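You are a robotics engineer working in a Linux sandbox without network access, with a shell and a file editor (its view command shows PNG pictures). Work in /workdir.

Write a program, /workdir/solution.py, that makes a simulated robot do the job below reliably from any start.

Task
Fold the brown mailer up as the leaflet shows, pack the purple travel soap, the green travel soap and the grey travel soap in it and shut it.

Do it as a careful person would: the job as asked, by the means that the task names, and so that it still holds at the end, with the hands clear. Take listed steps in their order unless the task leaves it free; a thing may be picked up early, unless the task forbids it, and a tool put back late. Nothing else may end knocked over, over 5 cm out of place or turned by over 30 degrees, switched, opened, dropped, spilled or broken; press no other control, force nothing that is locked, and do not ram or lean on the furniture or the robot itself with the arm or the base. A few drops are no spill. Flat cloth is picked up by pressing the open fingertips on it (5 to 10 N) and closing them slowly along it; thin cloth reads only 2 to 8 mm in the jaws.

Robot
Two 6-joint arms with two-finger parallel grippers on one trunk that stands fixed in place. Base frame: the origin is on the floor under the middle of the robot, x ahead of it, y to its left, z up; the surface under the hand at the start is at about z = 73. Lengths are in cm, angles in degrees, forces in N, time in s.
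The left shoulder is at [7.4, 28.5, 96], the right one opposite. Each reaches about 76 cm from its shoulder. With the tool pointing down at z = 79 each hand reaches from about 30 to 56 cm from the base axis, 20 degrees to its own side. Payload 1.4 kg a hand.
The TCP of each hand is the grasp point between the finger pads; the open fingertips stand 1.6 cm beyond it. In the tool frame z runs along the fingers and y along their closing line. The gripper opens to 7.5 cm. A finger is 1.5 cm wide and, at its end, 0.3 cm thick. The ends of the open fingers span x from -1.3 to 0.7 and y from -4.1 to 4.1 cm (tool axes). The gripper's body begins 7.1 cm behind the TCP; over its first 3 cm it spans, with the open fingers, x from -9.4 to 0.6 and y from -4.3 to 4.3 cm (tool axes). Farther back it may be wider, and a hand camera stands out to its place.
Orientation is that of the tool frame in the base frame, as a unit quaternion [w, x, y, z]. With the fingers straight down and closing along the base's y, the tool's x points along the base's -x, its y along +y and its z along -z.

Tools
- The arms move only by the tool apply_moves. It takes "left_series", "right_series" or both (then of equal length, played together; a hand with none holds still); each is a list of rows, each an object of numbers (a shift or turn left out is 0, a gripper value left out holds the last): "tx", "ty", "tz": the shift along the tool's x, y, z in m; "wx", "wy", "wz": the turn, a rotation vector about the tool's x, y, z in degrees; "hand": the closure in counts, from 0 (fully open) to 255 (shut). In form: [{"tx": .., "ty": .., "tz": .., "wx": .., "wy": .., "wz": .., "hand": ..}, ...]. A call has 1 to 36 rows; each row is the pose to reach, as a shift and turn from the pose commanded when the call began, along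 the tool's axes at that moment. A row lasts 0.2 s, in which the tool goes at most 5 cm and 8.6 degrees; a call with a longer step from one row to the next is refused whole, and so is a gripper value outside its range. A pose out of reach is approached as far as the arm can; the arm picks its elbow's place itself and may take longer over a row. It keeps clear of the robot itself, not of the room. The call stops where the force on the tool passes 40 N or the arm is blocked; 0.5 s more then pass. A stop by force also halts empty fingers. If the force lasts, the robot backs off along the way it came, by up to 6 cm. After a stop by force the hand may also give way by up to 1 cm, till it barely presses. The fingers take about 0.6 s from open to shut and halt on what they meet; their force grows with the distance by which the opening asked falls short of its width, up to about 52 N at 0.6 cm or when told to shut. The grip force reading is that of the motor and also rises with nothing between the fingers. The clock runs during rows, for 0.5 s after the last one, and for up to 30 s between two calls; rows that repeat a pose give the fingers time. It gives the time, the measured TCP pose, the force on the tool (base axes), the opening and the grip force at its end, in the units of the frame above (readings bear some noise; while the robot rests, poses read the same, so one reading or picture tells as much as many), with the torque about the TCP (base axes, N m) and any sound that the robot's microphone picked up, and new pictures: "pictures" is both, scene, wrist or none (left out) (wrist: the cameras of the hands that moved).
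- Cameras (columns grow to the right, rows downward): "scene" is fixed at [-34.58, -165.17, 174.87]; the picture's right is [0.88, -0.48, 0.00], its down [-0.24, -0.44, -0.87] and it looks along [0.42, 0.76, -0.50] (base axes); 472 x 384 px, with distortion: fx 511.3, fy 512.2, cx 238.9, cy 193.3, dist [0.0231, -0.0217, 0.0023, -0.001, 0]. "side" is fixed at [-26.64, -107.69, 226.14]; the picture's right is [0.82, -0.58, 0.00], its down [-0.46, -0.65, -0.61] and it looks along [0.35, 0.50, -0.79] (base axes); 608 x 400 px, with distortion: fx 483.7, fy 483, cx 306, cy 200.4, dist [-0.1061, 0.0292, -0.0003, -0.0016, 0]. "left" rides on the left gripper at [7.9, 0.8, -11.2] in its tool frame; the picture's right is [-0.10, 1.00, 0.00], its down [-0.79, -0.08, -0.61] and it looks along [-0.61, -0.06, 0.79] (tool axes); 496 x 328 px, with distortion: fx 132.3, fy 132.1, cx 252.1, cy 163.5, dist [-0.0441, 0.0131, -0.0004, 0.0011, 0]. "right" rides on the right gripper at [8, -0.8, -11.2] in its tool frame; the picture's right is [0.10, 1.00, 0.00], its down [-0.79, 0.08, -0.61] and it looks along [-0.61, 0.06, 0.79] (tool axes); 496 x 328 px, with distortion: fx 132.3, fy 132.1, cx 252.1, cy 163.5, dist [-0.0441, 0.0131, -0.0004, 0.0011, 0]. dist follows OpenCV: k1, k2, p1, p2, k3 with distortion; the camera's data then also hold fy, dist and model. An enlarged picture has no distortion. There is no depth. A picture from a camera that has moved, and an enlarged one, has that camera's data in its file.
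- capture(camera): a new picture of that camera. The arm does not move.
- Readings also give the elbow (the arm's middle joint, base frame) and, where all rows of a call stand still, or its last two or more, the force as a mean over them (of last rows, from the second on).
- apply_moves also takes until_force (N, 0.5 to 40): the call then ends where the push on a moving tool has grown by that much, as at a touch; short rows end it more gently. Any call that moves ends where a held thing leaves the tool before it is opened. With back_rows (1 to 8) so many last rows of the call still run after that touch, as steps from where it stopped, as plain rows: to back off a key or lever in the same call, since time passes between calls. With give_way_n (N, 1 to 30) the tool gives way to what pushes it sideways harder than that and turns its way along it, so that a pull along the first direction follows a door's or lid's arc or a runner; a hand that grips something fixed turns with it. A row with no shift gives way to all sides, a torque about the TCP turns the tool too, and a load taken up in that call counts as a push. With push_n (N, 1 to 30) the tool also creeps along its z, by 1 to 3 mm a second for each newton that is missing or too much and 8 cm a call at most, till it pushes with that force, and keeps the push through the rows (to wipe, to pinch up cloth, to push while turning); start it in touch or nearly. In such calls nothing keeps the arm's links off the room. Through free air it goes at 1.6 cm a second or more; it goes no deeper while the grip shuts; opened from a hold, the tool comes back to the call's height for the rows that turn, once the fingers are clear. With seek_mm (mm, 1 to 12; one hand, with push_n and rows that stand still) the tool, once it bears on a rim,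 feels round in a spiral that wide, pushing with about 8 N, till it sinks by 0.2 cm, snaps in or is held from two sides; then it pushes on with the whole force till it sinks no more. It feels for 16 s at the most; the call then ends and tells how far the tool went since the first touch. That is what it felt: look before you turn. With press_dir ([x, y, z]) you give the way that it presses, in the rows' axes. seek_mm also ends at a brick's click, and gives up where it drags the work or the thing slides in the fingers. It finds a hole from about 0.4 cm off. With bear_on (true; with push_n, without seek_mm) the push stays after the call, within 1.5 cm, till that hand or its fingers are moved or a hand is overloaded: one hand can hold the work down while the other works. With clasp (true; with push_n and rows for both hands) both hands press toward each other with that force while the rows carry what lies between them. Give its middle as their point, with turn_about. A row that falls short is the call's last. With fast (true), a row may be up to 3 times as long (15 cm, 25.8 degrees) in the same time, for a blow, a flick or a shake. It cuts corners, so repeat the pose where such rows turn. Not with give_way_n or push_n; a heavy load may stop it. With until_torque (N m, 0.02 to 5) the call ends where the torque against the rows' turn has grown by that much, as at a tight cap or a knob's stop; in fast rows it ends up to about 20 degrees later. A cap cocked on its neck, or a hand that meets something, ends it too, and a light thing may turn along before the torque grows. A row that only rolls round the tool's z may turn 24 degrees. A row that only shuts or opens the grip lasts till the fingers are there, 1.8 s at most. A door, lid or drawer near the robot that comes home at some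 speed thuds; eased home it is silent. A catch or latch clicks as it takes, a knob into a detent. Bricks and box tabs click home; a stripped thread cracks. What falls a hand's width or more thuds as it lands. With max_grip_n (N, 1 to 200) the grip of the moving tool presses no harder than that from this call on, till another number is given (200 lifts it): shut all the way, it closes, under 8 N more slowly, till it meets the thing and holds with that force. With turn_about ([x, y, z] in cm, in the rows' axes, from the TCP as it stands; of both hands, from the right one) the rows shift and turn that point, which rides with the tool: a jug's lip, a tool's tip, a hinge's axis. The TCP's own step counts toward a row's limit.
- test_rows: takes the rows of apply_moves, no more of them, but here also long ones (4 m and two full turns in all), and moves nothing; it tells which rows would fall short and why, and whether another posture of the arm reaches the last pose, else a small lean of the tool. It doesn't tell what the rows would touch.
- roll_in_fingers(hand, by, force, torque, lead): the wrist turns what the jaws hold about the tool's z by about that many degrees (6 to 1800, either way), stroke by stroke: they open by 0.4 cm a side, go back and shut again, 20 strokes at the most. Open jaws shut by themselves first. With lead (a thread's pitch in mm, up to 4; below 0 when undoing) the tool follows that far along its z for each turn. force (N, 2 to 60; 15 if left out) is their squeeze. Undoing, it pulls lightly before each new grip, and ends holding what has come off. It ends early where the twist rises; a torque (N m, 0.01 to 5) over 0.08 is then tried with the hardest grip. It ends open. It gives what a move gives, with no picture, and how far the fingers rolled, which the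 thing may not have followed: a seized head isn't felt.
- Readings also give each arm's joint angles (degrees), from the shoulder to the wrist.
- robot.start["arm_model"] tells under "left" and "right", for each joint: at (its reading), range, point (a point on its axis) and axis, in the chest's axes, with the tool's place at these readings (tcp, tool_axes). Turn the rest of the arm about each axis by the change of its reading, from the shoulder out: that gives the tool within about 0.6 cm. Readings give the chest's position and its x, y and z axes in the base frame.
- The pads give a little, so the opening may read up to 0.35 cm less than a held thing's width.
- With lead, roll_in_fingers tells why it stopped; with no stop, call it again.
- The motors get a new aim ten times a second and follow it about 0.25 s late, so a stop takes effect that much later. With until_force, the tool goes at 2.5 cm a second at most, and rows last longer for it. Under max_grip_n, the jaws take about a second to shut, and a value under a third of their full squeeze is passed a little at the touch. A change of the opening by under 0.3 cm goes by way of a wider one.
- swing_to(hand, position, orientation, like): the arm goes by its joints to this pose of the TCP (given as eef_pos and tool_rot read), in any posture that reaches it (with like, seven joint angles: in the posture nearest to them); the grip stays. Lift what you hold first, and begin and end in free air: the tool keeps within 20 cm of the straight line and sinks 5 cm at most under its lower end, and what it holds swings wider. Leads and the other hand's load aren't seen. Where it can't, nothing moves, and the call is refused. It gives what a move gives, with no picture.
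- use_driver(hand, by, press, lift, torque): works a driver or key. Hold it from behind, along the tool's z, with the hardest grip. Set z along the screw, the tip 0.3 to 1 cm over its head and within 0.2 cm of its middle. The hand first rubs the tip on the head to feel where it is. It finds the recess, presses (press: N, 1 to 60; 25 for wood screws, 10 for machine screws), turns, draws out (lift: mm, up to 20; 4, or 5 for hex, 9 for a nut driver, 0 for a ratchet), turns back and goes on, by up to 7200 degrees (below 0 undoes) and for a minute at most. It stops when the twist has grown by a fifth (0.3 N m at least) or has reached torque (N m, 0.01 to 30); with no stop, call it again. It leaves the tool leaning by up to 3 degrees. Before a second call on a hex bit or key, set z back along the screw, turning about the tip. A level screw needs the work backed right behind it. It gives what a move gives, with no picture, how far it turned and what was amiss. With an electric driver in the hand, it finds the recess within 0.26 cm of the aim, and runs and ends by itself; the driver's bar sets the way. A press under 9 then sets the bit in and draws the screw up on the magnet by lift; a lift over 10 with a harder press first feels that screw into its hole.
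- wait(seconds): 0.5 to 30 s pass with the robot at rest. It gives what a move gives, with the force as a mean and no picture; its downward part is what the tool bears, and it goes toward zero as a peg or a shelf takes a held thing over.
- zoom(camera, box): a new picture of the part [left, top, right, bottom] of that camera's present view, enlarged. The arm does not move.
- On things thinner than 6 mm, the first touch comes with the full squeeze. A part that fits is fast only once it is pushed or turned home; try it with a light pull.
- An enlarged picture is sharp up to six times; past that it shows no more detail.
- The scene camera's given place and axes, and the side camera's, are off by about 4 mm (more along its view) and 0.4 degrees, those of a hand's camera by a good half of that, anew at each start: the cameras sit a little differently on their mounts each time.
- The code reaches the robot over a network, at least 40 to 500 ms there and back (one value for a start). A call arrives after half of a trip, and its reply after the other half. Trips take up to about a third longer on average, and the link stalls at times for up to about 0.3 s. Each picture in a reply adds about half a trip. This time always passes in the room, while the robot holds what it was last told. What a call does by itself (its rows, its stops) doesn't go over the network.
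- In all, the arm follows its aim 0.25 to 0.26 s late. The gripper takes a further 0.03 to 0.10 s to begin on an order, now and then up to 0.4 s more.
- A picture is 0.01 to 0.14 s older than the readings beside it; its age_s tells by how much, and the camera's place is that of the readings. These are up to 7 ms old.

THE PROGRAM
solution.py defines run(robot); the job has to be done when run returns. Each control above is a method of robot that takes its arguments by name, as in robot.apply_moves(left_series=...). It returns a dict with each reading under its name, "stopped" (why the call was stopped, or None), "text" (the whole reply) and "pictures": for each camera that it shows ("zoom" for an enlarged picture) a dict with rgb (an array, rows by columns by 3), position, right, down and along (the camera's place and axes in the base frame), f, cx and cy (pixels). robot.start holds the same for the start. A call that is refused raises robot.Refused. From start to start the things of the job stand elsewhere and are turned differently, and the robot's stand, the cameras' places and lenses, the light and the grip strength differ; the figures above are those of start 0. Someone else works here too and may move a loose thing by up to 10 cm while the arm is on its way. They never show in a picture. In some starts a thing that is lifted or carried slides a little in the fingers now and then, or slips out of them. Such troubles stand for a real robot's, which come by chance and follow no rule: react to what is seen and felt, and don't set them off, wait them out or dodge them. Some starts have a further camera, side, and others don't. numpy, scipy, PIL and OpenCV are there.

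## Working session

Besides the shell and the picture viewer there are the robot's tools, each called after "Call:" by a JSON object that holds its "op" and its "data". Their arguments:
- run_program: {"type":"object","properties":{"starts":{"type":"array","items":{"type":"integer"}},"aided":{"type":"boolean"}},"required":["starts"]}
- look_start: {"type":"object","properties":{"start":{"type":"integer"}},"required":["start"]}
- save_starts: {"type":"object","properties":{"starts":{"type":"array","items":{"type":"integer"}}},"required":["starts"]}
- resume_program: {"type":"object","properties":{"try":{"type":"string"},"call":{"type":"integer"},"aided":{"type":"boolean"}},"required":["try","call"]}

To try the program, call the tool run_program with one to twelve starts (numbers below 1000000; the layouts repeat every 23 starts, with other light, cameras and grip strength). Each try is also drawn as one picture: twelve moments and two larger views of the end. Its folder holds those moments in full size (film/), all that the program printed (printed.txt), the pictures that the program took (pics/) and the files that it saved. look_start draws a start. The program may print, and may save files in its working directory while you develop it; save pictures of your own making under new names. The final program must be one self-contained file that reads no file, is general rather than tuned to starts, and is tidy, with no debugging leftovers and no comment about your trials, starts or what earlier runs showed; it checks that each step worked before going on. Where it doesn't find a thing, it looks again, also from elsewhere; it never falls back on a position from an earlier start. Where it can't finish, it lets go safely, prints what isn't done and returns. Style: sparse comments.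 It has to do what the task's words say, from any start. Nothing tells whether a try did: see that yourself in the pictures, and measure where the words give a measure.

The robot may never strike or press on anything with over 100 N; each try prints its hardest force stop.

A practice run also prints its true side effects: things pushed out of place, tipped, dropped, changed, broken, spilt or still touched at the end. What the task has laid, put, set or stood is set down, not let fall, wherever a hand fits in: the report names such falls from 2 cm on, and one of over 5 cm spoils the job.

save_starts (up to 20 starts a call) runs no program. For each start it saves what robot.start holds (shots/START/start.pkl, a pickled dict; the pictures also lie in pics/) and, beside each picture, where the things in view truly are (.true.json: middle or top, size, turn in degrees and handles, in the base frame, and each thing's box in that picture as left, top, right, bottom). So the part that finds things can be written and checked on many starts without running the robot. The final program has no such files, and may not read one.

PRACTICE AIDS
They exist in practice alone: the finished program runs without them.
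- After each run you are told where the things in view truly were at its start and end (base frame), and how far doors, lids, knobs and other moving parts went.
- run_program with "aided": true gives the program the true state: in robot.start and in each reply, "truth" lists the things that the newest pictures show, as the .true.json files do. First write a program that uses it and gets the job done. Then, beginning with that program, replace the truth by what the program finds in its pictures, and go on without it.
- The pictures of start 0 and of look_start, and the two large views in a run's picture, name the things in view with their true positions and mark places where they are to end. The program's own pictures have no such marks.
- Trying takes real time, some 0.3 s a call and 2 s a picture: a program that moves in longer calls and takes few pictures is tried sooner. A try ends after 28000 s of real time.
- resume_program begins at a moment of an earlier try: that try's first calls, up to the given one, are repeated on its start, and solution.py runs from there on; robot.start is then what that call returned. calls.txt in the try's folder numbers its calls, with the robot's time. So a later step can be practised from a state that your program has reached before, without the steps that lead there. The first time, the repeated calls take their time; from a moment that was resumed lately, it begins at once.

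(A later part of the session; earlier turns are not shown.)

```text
truly, at the start (base frame, cm): brown mailer middle [46.9, -2.9, 73.1], turned -85.0 degrees; travel soap middle [42.4, 25.9, 73.9], turned 11.0 degrees; brown mailer inside top [47.3, -2.8, 73.3], turned -85.0 degrees; travel soap middle [54.5, 37.3, 73.9], turned 102.0 degrees; travel soap middle [49.8, -45.8, 73.9], turned -98.0 degrees; brown mailer left front ear middle [36.9, 8.7, 73.1], turned to -0.0 degrees (shut 90.0, open 0.0); brown mailer left inner wall middle [44.9, 18.9, 73.1], turned to 0.0 degrees (shut 90.0, open 0.0); brown mailer left wall top middle [45.2, 15.0, 73.1], turned to 0.0 degrees (shut 90.0, open 0.0); brown mailer left outer wall middle [45.6, 11.1, 73.1], turned to -0.0 degrees (shut 90.0, open 0.0); brown mailer right front ear middle [39.1, -16.0, 73.1], turned to -0.0 degrees (shut 90.0, open 0.0); brown mailer front wall middle [37.9, -3.7, 73.1], turned to -0.0 degrees (shut 90.0, open 0.0); brown mailer left back ear middle [54.6, 10.3, 73.1], turned to 0.0 degrees (shut 90.0, open 0.0); brown mailer right outer wall middle [48.1, -16.8, 73.1], turned to -0.0 degrees (shut 90.0, open 0.0); brown mailer right wall top middle [48.5, -20.8, 73.1], turned to 0.0 degrees (shut 90.0, open 0.0); brown mailer right inner wall middle [48.8, -24.7, 73.1], turned to 0.0 degrees (shut 90.0, open 0.0); brown mailer right back ear middle [56.8, -14.4, 73.1], turned to 0.0 degrees (shut 90.0, open 0.0)
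truly, at the end (base frame, cm): brown mailer middle [39.9, 0.6, 73.1], turned -93.0 degrees; travel soap middle [40.1, 0.3, 76.0], turned -93.0 degrees; brown mailer inside top [40.3, 0.6, 73.3], turned -93.0 degrees; travel soap middle [40.2, 0.6, 74.2], turned -93.0 degrees; travel soap middle [40.2, 1.1, 77.8], turned 87.0 degrees; brown mailer left wall top middle [40.3, 10.6, 80.4], turned to 91.0 degrees (shut 90.0, open 0.0); brown mailer right wall top middle [39.4, -9.4, 80.4], turned to 92.6 degrees (shut 90.0, open 0.0); brown mailer left front ear middle [37.3, 10.7, 76.7], turned to 89.5 degrees (shut 90.0, open 0.0); brown mailer left outer wall middle [40.4, 11.0, 76.8], turned to 89.6 degrees (shut 90.0, open 0.0); brown mailer left lid wing middle [40.5, 9.8, 77.5], turned to 89.2 degrees (shut 90.0, open 0.0); brown mailer left inner wall middle [40.3, 10.2, 76.8], turned to 88.4 degrees (shut 90.0, open 0.0); brown mailer right front ear middle [36.4, -9.3, 76.7], turned to 89.5 degrees (shut 90.0, open 0.0); brown mailer right outer wall middle [39.4, -9.7, 76.8], turned to 89.6 degrees (shut 90.0, open 0.0); brown mailer left back ear middle [43.3, 10.5, 76.6], turned to 89.5 degrees (shut 90.0, open 0.0); brown mailer right inner wall middle [39.5, -9.0, 76.8], turned to 86.8 degrees (shut 90.0, open 0.0); brown mailer right lid wing middle [39.7, -8.5, 77.5], turned to 92.6 degrees (shut 90.0, open 0.0)
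truly, parts that move: brown mailer left front ear turns from 90 (shut) to 0 (open) degrees: -0 at the start, -19.6 to 160.1 on the way, 89.5 at the end; brown mailer left inner wall turns from 90 (shut) to 0 (open) degrees: 0 at the start, -0.1 to 111.5 on the way, 88.4 at the end; brown mailer left wall top turns from 90 (shut) to 0 (open) degrees: 0 at the start, 0 to 92.5 on the way, 91 at the end; brown mailer left outer wall turns from 90 (shut) to 0 (open) degrees: -0 at the start, -0 to 90.3 on the way, 89.6 at the end; brown mailer right front ear turns from 90 (shut) to 0 (open) degrees: -0 at the start, -19.6 to 147.7 on the way, 89.5 at the end; brown mailer front wall turns from 90 (shut) to 0 (open) degrees: -0 at the start, -0 to 143.7 on the way, 89.2 at the end; brown mailer left back ear turns from 90 (shut) to 0 (open) degrees: 0 at the start, -11.3 to 147.7 on the way, 89.5 at the end; brown mailer right outer wall turns from 90 (shut) to 0 (open) degrees: -0 at the start, -0 to 90.3 on the way, 89.6 at the end
The mailer is folded, packed and shut.

start 222: the program ran to its end; ended at 1040 s after 526 calls; force stops 0; side effects: none; picture: runs/141_start222/film.png
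truly, at the start (base frame, cm): brown mailer middle [46.5, 14.8, 73.1], turned -125.0 degrees; travel soap middle [34.0, 35.4, 73.9], turned 109.0 degrees; brown mailer inside top [46.8, 14.5, 73.3], turned -125.0 degrees; travel soap middle [52.8, 43.6, 73.9], turned 165.0 degrees; travel soap middle [57.6, -22.9, 73.9], turned -29.0 degrees; brown mailer right inner wall middle [33.8, -3.1, 73.1], turned to 0.0 degrees (shut 90.0, open 0.0); brown mailer right wall top middle [36.1, 0.1, 73.1], turned to 0.0 degrees (shut 90.0, open 0.0); brown mailer right front ear middle [32.0, 9.8, 73.1], turned to -0.0 degrees (shut 90.0, open 0.0); brown mailer right outer wall middle [38.4, 3.3, 73.1], turned to -0.0 degrees (shut 90.0, open 0.0); brown mailer front wall middle [39.1, 20.0, 73.1], turned to -0.0 degrees (shut 90.0, open 0.0); brown mailer right back ear middle [46.6, -0.5, 73.1], turned to 0.0 degrees (shut 90.0, open 0.0); brown mailer left front ear middle [46.3, 30.0, 73.1], turned to -0.0 degrees (shut 90.0, open 0.0); brown mailer right lid wing middle [54.2, -5.3, 73.1], turned to 0.0 degrees (shut 90.0, open 0.0); brown mailer back wall middle [53.9, 9.5, 73.1], turned to -0.0 degrees (shut 90.0, open 0.0); brown mailer left outer wall middle [54.5, 26.2, 73.1], turned to -0.0 degrees (shut 90.0, open 0.0); brown mailer left wall top middle [56.8, 29.5, 73.1], turned to 0.0 degrees (shut 90.0, open 0.0)
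truly, at the end (base frame, cm): brown mailer middle [40.7, 0.4, 73.1], turned -93.0 degrees; travel soap middle [40.9, 0.4, 74.2], turned -93.0 degrees; brown mailer inside top [41.1, 0.4, 73.3], turned -93.0 degrees; travel soap middle [40.9, 0.1, 76.0], turned 88.0 degrees; travel soap middle [41.1, 0.6, 77.8], turned 86.0 degrees; brown mailer left wall top middle [41.2, 10.4, 80.4], turned to 91.0 degrees (shut 90.0, open 0.0); brown mailer right wall top middle [40.1, -9.6, 80.4], turned to 91.9 degrees (shut 90.0, open 0.0); brown mailer left front ear middle [38.1, 10.6, 76.7], turned to 89.5 degrees (shut 90.0, open 0.0); brown mailer left outer wall middle [41.2, 10.8, 76.8], turned to 89.6 degrees (shut 90.0, open 0.0); brown mailer left lid wing middle [41.4, 9.6, 77.5], turned to 89.2 degrees (shut 90.0, open 0.0); brown mailer left inner wall middle [41.2, 10.0, 76.8], turned to 88.4 degrees (shut 90.0, open 0.0); brown mailer right front ear middle [37.1, -9.4, 76.7], turned to 89.5 degrees (shut 90.0, open 0.0); brown mailer right outer wall middle [40.1, -9.9, 76.8], turned to 89.6 degrees (shut 90.0, open 0.0); brown mailer right inner wall middle [40.2, -9.2, 76.8], turned to 87.5 degrees (shut 90.0, open 0.0); brown mailer right lid wing middle [40.4, -8.7, 77.5], turned to 91.9 degrees (shut 90.0, open 0.0); brown mailer left back ear middle [44.1, 10.3, 76.6], turned to 89.5 degrees (shut 90.0, open 0.0)
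truly, parts that move: brown mailer right inner wall turns from 90 (shut) to 0 (open) degrees: 0 at the start, -0.1 to 104.8 on the way, 87.5 at the end; brown mailer right wall top turns from 90 (shut) to 0 (open) degrees: 0 at the start, -0.1 to 99.5 on the way, 91.9 at the end; brown mailer right front ear turns from 90 (shut) to 0 (open) degrees: -0 at the start, -17.8 to 153.1 on the way, 89.5 at the end; brown mailer right outer wall turns from 90 (shut) to 0 (open) degrees: -0 at the start, -0 to 90.3 on the way, 89.6 at the end; brown mailer front wall turns from 90 (shut) to 0 (open) degrees: -0 at the start, -0 to 143.1 on the way, 89.2 at the end; brown mailer right back ear turns from 90 (shut) to 0 (open) degrees: 0 at the start, -11.3 to 142.9 on the way, 89.5 at the end; brown mailer left front ear turns from 90 (shut) to 0 (open) degrees: -0 at the start, -17.8 to 160.6 on the way, 89.5 at the end; brown mailer right lid wing turns from 90 (shut) to 0 (open) degrees: 0 at the start, 0 to 169.2 on the way, 91.9 at the end
The mailer is folded, packed and shut.

start 223: the program ran to its end; ended at 1090 s after 509 calls; force stops 0; side effects: none; picture: runs/141_start223/film.png
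truly, at the start (base frame, cm): brown mailer middle [28.3, -3.9, 73.1], turned -77.0 degrees; travel soap middle [41.2, 24.3, 73.9], turned -98.0 degrees; brown mailer inside top [28.7, -3.8, 73.3], turned -77.0 degrees; travel soap middle [50.9, 33.5, 73.9], turned -101.0 degrees; travel soap middle [34.3, -48.4, 73.9], turned -105.0 degrees; brown mailer left back ear middle [34.1, 10.2, 73.1], turned to 0.0 degrees (shut 90.0, open 0.0); brown mailer left lid wing middle [42.9, 11.8, 73.1], turned to 0.0 degrees (shut 90.0, open 0.0); brown mailer left wall top middle [24.1, 13.6, 73.1], turned to 0.0 degrees (shut 90.0, open 0.0); brown mailer left outer wall middle [25.0, 9.7, 73.1], turned to -0.0 degrees (shut 90.0, open 0.0); brown mailer left inner wall middle [23.2, 17.4, 73.1], turned to 0.0 degrees (shut 90.0, open 0.0); brown mailer back wall middle [37.1, -1.8, 73.1], turned to -0.0 degrees (shut 90.0, open 0.0); brown mailer lid middle [45.7, 0.2, 73.1], turned to -0.0 degrees (shut 90.0, open 0.0); brown mailer right outer wall middle [31.5, -17.6, 73.1], turned to -0.0 degrees (shut 90.0, open 0.0); brown mailer right wall top middle [32.4, -21.4, 73.1], turned to 0.0 degrees (shut 90.0, open 0.0); brown mailer right front ear middle [22.5, -18.1, 73.1], turned to -0.0 degrees (shut 90.0, open 0.0); brown mailer right inner wall middle [33.3, -25.3, 73.1], turned to 0.0 degrees (shut 90.0, open 0.0)
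truly, at the end (base frame, cm): brown mailer middle [39.5, -0.1, 73.1], turned -94.0 degrees; travel soap middle [39.9, -0.2, 74.2], turned 86.0 degrees; brown mailer inside top [39.9, -0.1, 73.3], turned -94.0 degrees; travel soap middle [40.1, 0.0, 76.0], turned 86.0 degrees; travel soap middle [40.1, -0.4, 77.8], turned 85.0 degrees; brown mailer left wall top middle [40.2, 9.9, 80.5], turned to 88.9 degrees (shut 90.0, open 0.0); brown mailer right wall top middle [38.7, -10.1, 80.5], turned to 89.6 degrees (shut 90.0, open 0.0); brown mailer left front ear middle [37.2, 10.1, 76.7], turned to 89.5 degrees (shut 90.0, open 0.0); brown mailer left outer wall middle [40.3, 10.2, 76.8], turned to 89.6 degrees (shut 90.0, open 0.0); brown mailer left inner wall middle [40.2, 9.5, 76.9], turned to 90.5 degrees (shut 90.0, open 0.0); brown mailer left lid wing middle [40.4, 9.1, 77.5], turned to 89.2 degrees (shut 90.0, open 0.0); brown mailer right front ear middle [35.7, -9.8, 76.7], turned to 89.5 degrees (shut 90.0, open 0.0); brown mailer right outer wall middle [38.7, -10.4, 76.8], turned to 89.6 degrees (shut 90.0, open 0.0); brown mailer right inner wall middle [38.8, -9.7, 76.9], turned to 89.8 degrees (shut 90.0, open 0.0); brown mailer left back ear middle [43.2, 9.7, 76.6], turned to 89.5 degrees (shut 90.0, open 0.0); brown mailer right lid wing middle [39.0, -9.2, 77.5], turned to 91.4 degrees (shut 90.0, open 0.0)
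truly, parts that move: brown mailer left back ear turns from 90 (shut) to 0 (open) degrees: 0 at the start, -14.8 to 147 on the way, 89.5 at the end; brown mailer left lid wing turns from 90 (shut) to 0 (open) degrees: 0 at the start, -0.1 to 171.1 on the way, 89.2 at the end; brown mailer left wall top turns from 90 (shut) to 0 (open) degrees: 0 at the start, 0 to 91.1 on the way, 88.9 at the end; brown mailer left outer wall turns from 90 (shut) to 0 (open) degrees: -0 at the start, -0.1 to 90.3 on the way, 89.6 at the end; brown mailer left inner wall turns from 90 (shut) to 0 (open) degrees: 0 at the start, -0.1 to 111.2 on the way, 90.5 at the end; brown mailer back wall turns from 90 (shut) to 0 (open) degrees: -0 at the start, -0.6 to 142.3 on the way, 90.8 at the end; brown mailer lid turns from 90 (shut) to 0 (open) degrees: -0 at the start, -31 to 91.8 on the way, 91.6 at the end; brown mailer right outer wall turns from 90 (shut) to 0 (open) degrees: -0 at the start, -0 to 90.4 on the way, 89.6 at the end
The mailer is folded, packed and shut.
```

```bash
cd /workdir; cmp solution.py good_v6.py && echo same; ls runs | grep '^141_'; ls runs/141_start216; tail -15 runs/141_start216/printed.txt; for d in runs/141_*; do echo $d $(grep -c capture $d/calls.txt) $(tail -1 $d/printed.txt | cut -c1-100); done
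```

```text
same
141_start204
141_start214
141_start215
141_start216
141_start217
141_start218
141_start219
141_start220
141_start221
141_start222
141_start223
calls.txt
film
film.png
pics
printed.txt
solution.py
shut: the lid is half shut
shut: the lid is half shut
shut: the lid is half shut
shut: the lid is half shut
Not done: shut
runs/141_start204 9 The mailer is folded, packed and shut.
runs/141_start214 8 The mailer is folded, packed and shut.
runs/141_start215 9 The mailer is folded, packed and shut.
runs/141_start216 8 Not done: shut
runs/141_start217 8 The mailer is folded, packed and shut.
runs/141_start218 12 The mailer is folded, packed and shut.
runs/141_start219 10 The mailer is folded, packed and shut.
runs/141_start220 12 The mailer is folded, packed and shut.
runs/141_start221 8 The mailer is folded, packed and shut.
runs/141_start222 12 The mailer is folded, packed and shut.
runs/141_start223 8 The mailer is folded, packed and shut.
```

View /workdir/runs/141_start216/film.png

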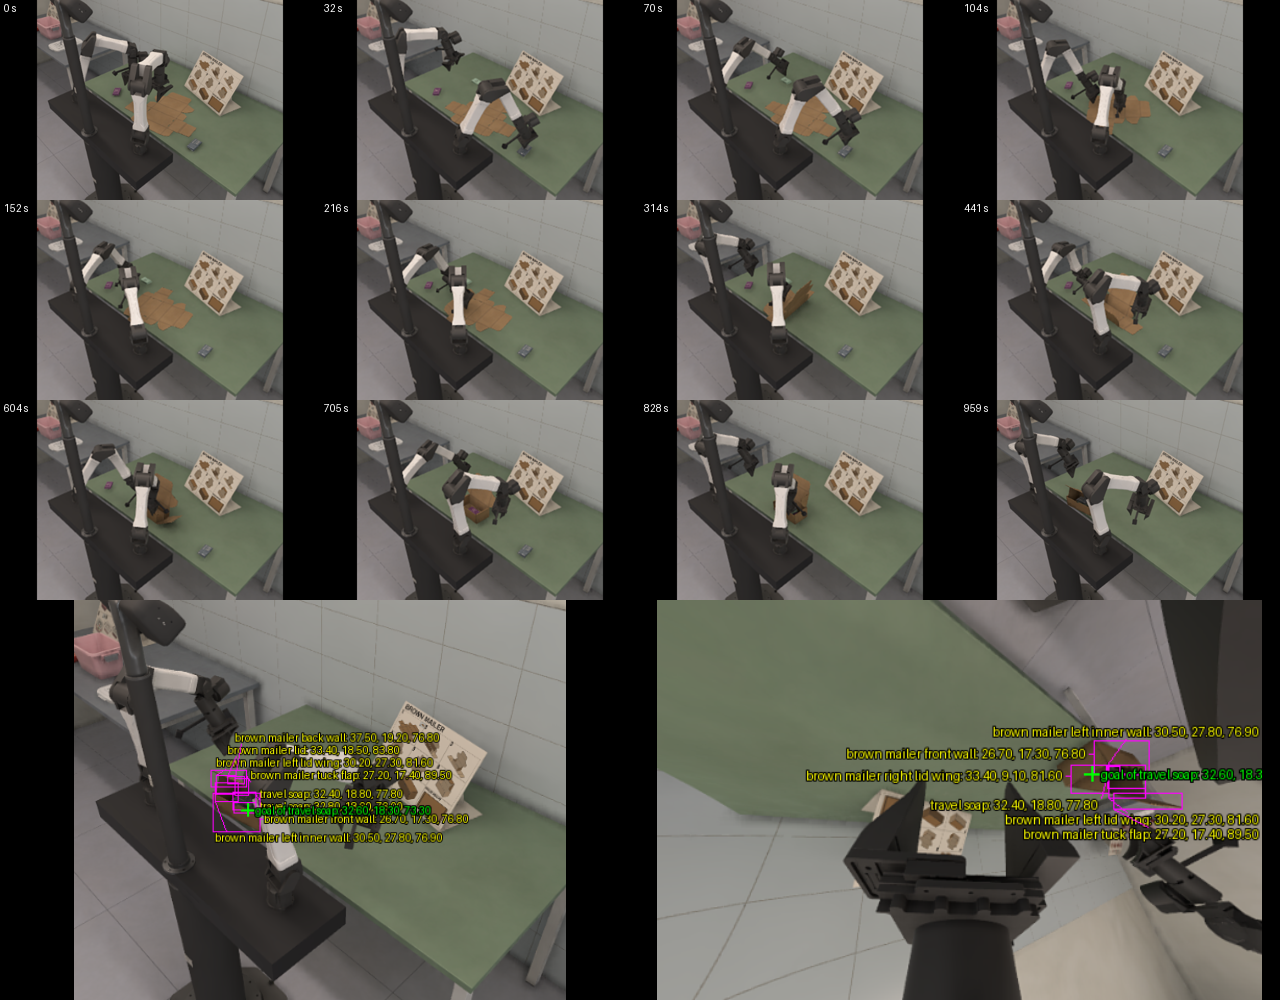

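```bash
cd /workdir; for s in 204 215 219 218 220 222; do echo "== $s"; cat runs/141_start$s/printed.txt; grep -n capture runs/141_start$s/calls.txt | cut -c1-110; done; echo; echo == 214; grep -n capture runs/141_start214/calls.txt | cut -c1-110; ls runs/141_start216/pics | tail -20
```

```text
== 204
The mailer is folded, packed and shut.
3:3 5.1 s capture
4:4 5.8 s capture
5:5 6.5 s capture
6:6 7.3 s capture
9:9 17.1 s capture
10:10 18.0 s capture
57:57 135.2 s capture
58:58 136.2 s capture
450:450 982.2 s capture
== 215
The mailer is folded, packed and shut.
3:3 6.0 s capture
4:4 6.3 s capture
5:5 6.6 s capture
6:6 6.8 s capture
9:9 15.5 s capture
10:10 15.8 s capture
46:46 84.5 s capture
47:47 84.8 s capture
363:363 672.4 s capture
== 219
The mailer is folded, packed and shut.
3:3 5.5 s capture
4:4 5.8 s capture
5:5 6.0 s capture
6:6 6.2 s capture
9:9 14.7 s capture
10:10 14.9 s capture
70:70 126.8 s capture
71:71 127.1 s capture
371:371 656.0 s capture
408:408 738.0 s capture
== 218
The mailer is folded, packed and shut.
3:3 6.8 s capture
4:4 7.4 s capture
5:5 8.0 s capture
6:6 8.6 s capture
9:9 17.8 s capture
10:10 18.5 s capture
14:14 31.9 s capture
15:15 32.5 s capture
16:16 33.1 s capture
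17:17 33.7 s capture
67:67 154.6 s capture
68:68 155.2 s capture
== 220
The mailer is folded, packed and shut.
3:3 5.2 s capture
4:4 5.3 s capture
5:5 5.4 s capture
6:6 5.5 s capture
9:9 13.7 s capture
10:10 13.8 s capture
25:25 40.5 s capture
26:26 40.6 s capture
27:27 40.7 s capture
28:28 40.8 s capture
62:62 98.0 s capture
63:63 98.1 s capture
== 222
The mailer is folded, packed and shut.
3:3 6.3 s capture
4:4 6.8 s capture
5:5 7.2 s capture
6:6 7.6 s capture
9:9 16.4 s capture
10:10 16.9 s capture
79:79 146.8 s capture
80:80 147.2 s capture
152:152 309.4 s capture
153:153 309.8 s capture
154:154 310.3 s capture
155:155 310.7 s capture

== 214
3:3 5.8 s capture
4:4 6.1 s capture
5:5 6.3 s capture
6:6 6.6 s capture
9:9 15.2 s capture
10:10 15.4 s capture
71:71 127.8 s capture
72:72 128.1 s capture
563_zoom.json
563_zoom.png
572_zoom.json
572_zoom.png
573_zoom.json
573_zoom.png
574_zoom.json
574_zoom.png
581_zoom.json
581_zoom.png
582_zoom.json
582_zoom.png
583_zoom.json
583_zoom.png
590_zoom.json
590_zoom.png
591_zoom.json
591_zoom.png
592_zoom.json
592_zoom.png
```

```bash
cd /workdir; grep -n "capture" solution.py; echo; sed -n 443,456p runs/141_start204/calls.txt | cut -c1-200; echo; sed -n 356,369p runs/141_start215/calls.txt | cut -c1-200; echo; sed -n 364,376p runs/141_start219/calls.txt | cut -c1-200; echo; sed -n 401,413p runs/141_start219/calls.txt | cut -c1-200; grep -n "def pack\|def pick\|def carry\|def fetch\|def stow\|slip\|Lost\|lost" solution.py
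```

```text
912:    def capture(self, name):
913:        return self.view(name, self.robot.capture(camera=name)['pictures'][name])
951:            views += [self.capture(name) for name in self.lenses]
1024:        return [self.capture(side) for side in SIDES]
1031:                views += [self.capture(name) for name in self.fixed]
1066:            views += [self.capture(name) for name in ([side] if station else self.lenses)]
1602:        views, floor = [self.capture(side)], hull(apply(self.sight.box, [[x, y, 0] for x in (-7, 7) for y in (-3, 3)]))

443 965.2 s zoom
444 967.8 s apply_moves
445 970.8 s apply_moves
446 972.2 s apply_moves
447 978.5 s apply_moves
448 980.1 s apply_moves
449 981.7 s apply_moves
450 982.2 s capture
451 983.8 s swing_to
452 986.0 s apply_moves
453 986.5 s zoom
454 989.0 s apply_moves
455 992.0 s apply_moves
456 993.5 s apply_moves

356 660.4 s zoom
357 662.4 s apply_moves
358 665.4 s apply_moves
359 666.5 s apply_moves
360 669.6 s apply_moves
361 670.9 s apply_moves
362 672.2 s apply_moves
363 672.4 s capture
364 673.5 s swing_to
365 675.2 s apply_moves
366 675.5 s zoom
367 677.6 s apply_moves
368 680.2 s apply_moves
369 681.7 s apply_moves

364 644.6 s zoom
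365 646.5 s apply_moves
366 649.2 s apply_moves
367 650.3 s apply_moves
368 653.4 s apply_moves
369 654.6 s apply_moves
370 655.9 s apply_moves
371 656.0 s capture
372 657.1 s swing_to
373 658.9 s apply_moves
374 659.1 s zoom
375 661.1 s apply_moves
376 663.9 s apply_moves

401 725.6 s zoom
402 727.5 s apply_moves
403 730.2 s apply_moves
404 731.3 s apply_moves
405 735.3 s apply_moves
406 736.6 s apply_moves
407 737.9 s apply_moves
408 738.0 s capture
409 739.0 s swing_to
410 740.7 s apply_moves
411 740.9 s zoom
412 742.9 s apply_moves
413 745.5 s apply_moves
1535:    def pick(self, kind):
1555:            raise Trouble('a soap slipped')
1559:    def pack(self, kind):
1598:        """After a slip: the soap lies in the mailer or somewhere on the table."""
1955:    def pack_soaps(self):
```

```bash
cd /workdir; ls runs/141_start204/pics | grep -E '^(44[5-9]|45[0-5])_.*png'; ls runs/141_start215/pics | grep -E '^(35[8-9]|36[0-8])_.*png'; ls runs/141_start219/pics | grep -E '^(36[6-9]|37[0-6]|40[3-9]|41[0-3])_.*png'
```

```text
375_zoom.png
376_zoom.png
404_zoom.png
405_zoom.png
406_zoom.png
409_zoom.png
```

```bash
cd /workdir; sed -n 1530,1625p solution.py; sed -n 1950,1990p solution.py; ls runs/141_start219/pics | awk -F_ '$1>355 && $1<420' | grep png
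```

```text
        return grasps[np.argmax(rooms)] if max(rooms) > least else None

    def holds_soap(self, side):
        return abs(self.width(side) - SOAP[1] + 0.15) < 0.5

    def pick(self, kind):
        """Tells whether the soap is now in the hand."""
        side = self.soap_side(kind)
        self.travel(side, pose(7 * UP) @ self.soap_grasp(side, self.soaps[kind]), OPEN)
        if self.look_at_soap(side, kind) > 2:
            return False
        grasp = self.soap_grasp(side, self.soaps[kind])
        if grasp is None or gap(grasp, self.where(side))[1] > 25:
            return False
        self.move(side, [self.aim(side, pose(h * UP) @ grasp) for h in (3.5, 0)])
        self.jaws(side, 0, grip=20)
        if not self.holds_soap(side):
            self.jaws(side, OPEN)
            self.move(side, [self.aim(side, pose(7 * UP) @ grasp)])
            return False
        self.carrying = self.soaps.pop(kind)
        return True

    def set_down(self, side, goal):
        if not (self.holds_soap(side) and self.move(side, [self.aim(side, pose(-0.2 * UP) @ goal)]) and self.holds_soap(side)):
            raise Trouble('a soap slipped')
        self.carrying = None
        self.jaws(side, 5.8)

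    def pack(self, kind):
        """Carries a soap low over the table, lifts it over the side wall and sets it on the others."""
        side = self.soap_side(kind)
        if not self.pick(kind):
            return
        grasp, under = self.where(side), [F[2, 3] + SOAP[2] for F in self.packed if abs(F[0, 3]) < 7]
        place = pose([0, 0.3, max(under, default=CARD + SOAP[2] / 2)])
        try:
            goal = self.soap_grasp(side, self.sight.box @ place)
            if goal is None:
                raise Trouble('the mailer is out of reach')
            above = pose((10.7 - place[2, 3]) * UP) @ goal
            self.move(side, [self.aim(side, pose(3 * UP) @ grasp)], speed=2)
            beside = pose([0, 20 * OUTWARD[side], -6.8]) @ above
            if self.holds_soap(side) and self.room_check(side, SOAP[1])(beside).min() > 0.8:
                self.travel(side, beside)
            if self.holds_soap(side):
                self.travel(side, above)
                self.settle(side, above, 0.25)
            self.set_down(side, goal)
        except Trouble:
            self.soaps[kind] = self.carrying
            if self.holds_soap(side):
                self.put_back(side, kind, grasp)
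                raise
            self.find_fallen(side, kind)
            return
        self.packed.append(place)
        self.move(side, [self.aim(side, above)], speed=2.5)

    def put_back(self, side, kind, grasp):
        soap = self.soaps.pop(kind)
        try:
            self.travel(side, pose(3 * UP) @ grasp)
            self.set_down(side, grasp)
        finally:
            self.soaps[kind], self.carrying = soap, None

    def find_fallen(self, side, kind):
        """After a slip: the soap lies in the mailer or somewhere on the table."""
        self.carrying, T = None, self.where(side)
        self.move(side, [self.aim(side, pose(max(1, TABLE + 14 - T[2, 3]) * UP) @ T)], speed=2.5)
        self.jaws(side, OPEN)
        views, floor = [self.capture(side)], hull(apply(self.sight.box, [[x, y, 0] for x in (-7, 7) for y in (-3, 3)]))
        inner, score = max((find_soap(views, kind, floor, TABLE + CARD + n * SOAP[2]) for n in range(len(self.packed) + 1)),
                           key=lambda found: found[1])
        outer, other_score = find_soap(views, kind, disc(T[:3, 3], 16))
        if score > max(SURE - 0.1, other_score - 0.1):
            del self.soaps[kind]
            self.packed.append(inv(self.sight.box) @ inner)
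        else:
            self.soaps[kind] = outer if other_score > SURE else self.seek_soap(side, kind)

    def panel(self, name, **angles):
        return self.sight.box @ panel_frames({**self.sight.angles, **angles})[name]

    def fold_wing(self, k, peak=171, dwell=0):
        """One finger leads the wing round; the other stays behind the lid, and the jaws press the fold."""
        side, lid, m = SIDE_OF[k], self.panel('lid'), np.array([k, 1, 1])
        z = rot([0, 1, 0], -15) @ [-np.cos(0.35), -np.sin(0.35), 0]
        R = axes(m * z, m * (rot([0, 1, 0], -15) @ [np.sin(0.35), -np.cos(0.35), 0]))
        front = np.sign(R[2, 1])

        def stage(angle, load, d=4.4, off=0.35, room=0.8):
            c, s = np.cos(np.radians(angle)), np.sin(np.radians(angle))
            point = m * [9.22 + d * c + off * s, 18.6, CARD / 2 + d * s - off * c]
            opening = max(0, (point - m * [9.22, 18.6, 0]) @ R[:, 1] * front - 0.15 + room)
        self.hand_over()
        self.measure('outerR', 'outerL')
        if len(self.locked) < 2 or min(self.sight.angles['outerR'], self.sight.angles['outerL']) < 80:
            raise Trouble('a side wall did not lock')

    def pack_soaps(self):
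        for _ in range(16):
            if not self.soaps:
                self.park_both()
                self.look(1.0, WALLS)
                return
            kind = min(self.soaps, key=lambda k: (self.soap_side(k), self.soaps[k][0, 3]))
            side = self.soap_side(kind)
            if abs(self.where(other(side))[1, 3]) < 25:
                self.park(other(side))
            if self.soap_grasp(side, self.soaps[kind]) is None:
                self.put_aside(kind, [])
            else:
                self.pack(kind)
        raise Trouble('the soaps could not be packed')

    def set_wings(self, wish):
        """A wing that leans out lands on the side wall, one that leans in stops the tuck. Work on one can bend the other back."""
        def fold(k, attempt):
            first = k > 0 and self.sight.angles['wingR'] < 45
            self.take(-k, 65, 5, 40 + k)
            self.fold_wing(k, 171, 1.5 if attempt == 2 else 0.5 * first)
            self.park(SIDE_OF[k])
            self.let_go()
            self.park(SIDE_OF[-k])
        for k in (1, -1):
            self.insist(lambda attempt: fold(k, attempt), 'wing' + LETTER[k], 78, FLAPS, wish)

    def fold_wings(self):
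        self.set_wings(84.5)
        self.set_wings(82)

    def fold_tuck(self, wish=46):
        def fold(attempt):
            self.take(-1, 45, 6, 41, 5.2, 5)
            self.crease_tuck(1, 98 + 6 * attempt)
356_zoom.png
375_zoom.png
376_zoom.png
377_zoom.png
404_zoom.png
405_zoom.png
406_zoom.png
409_zoom.png
416_left.png
419_zoom.png
```

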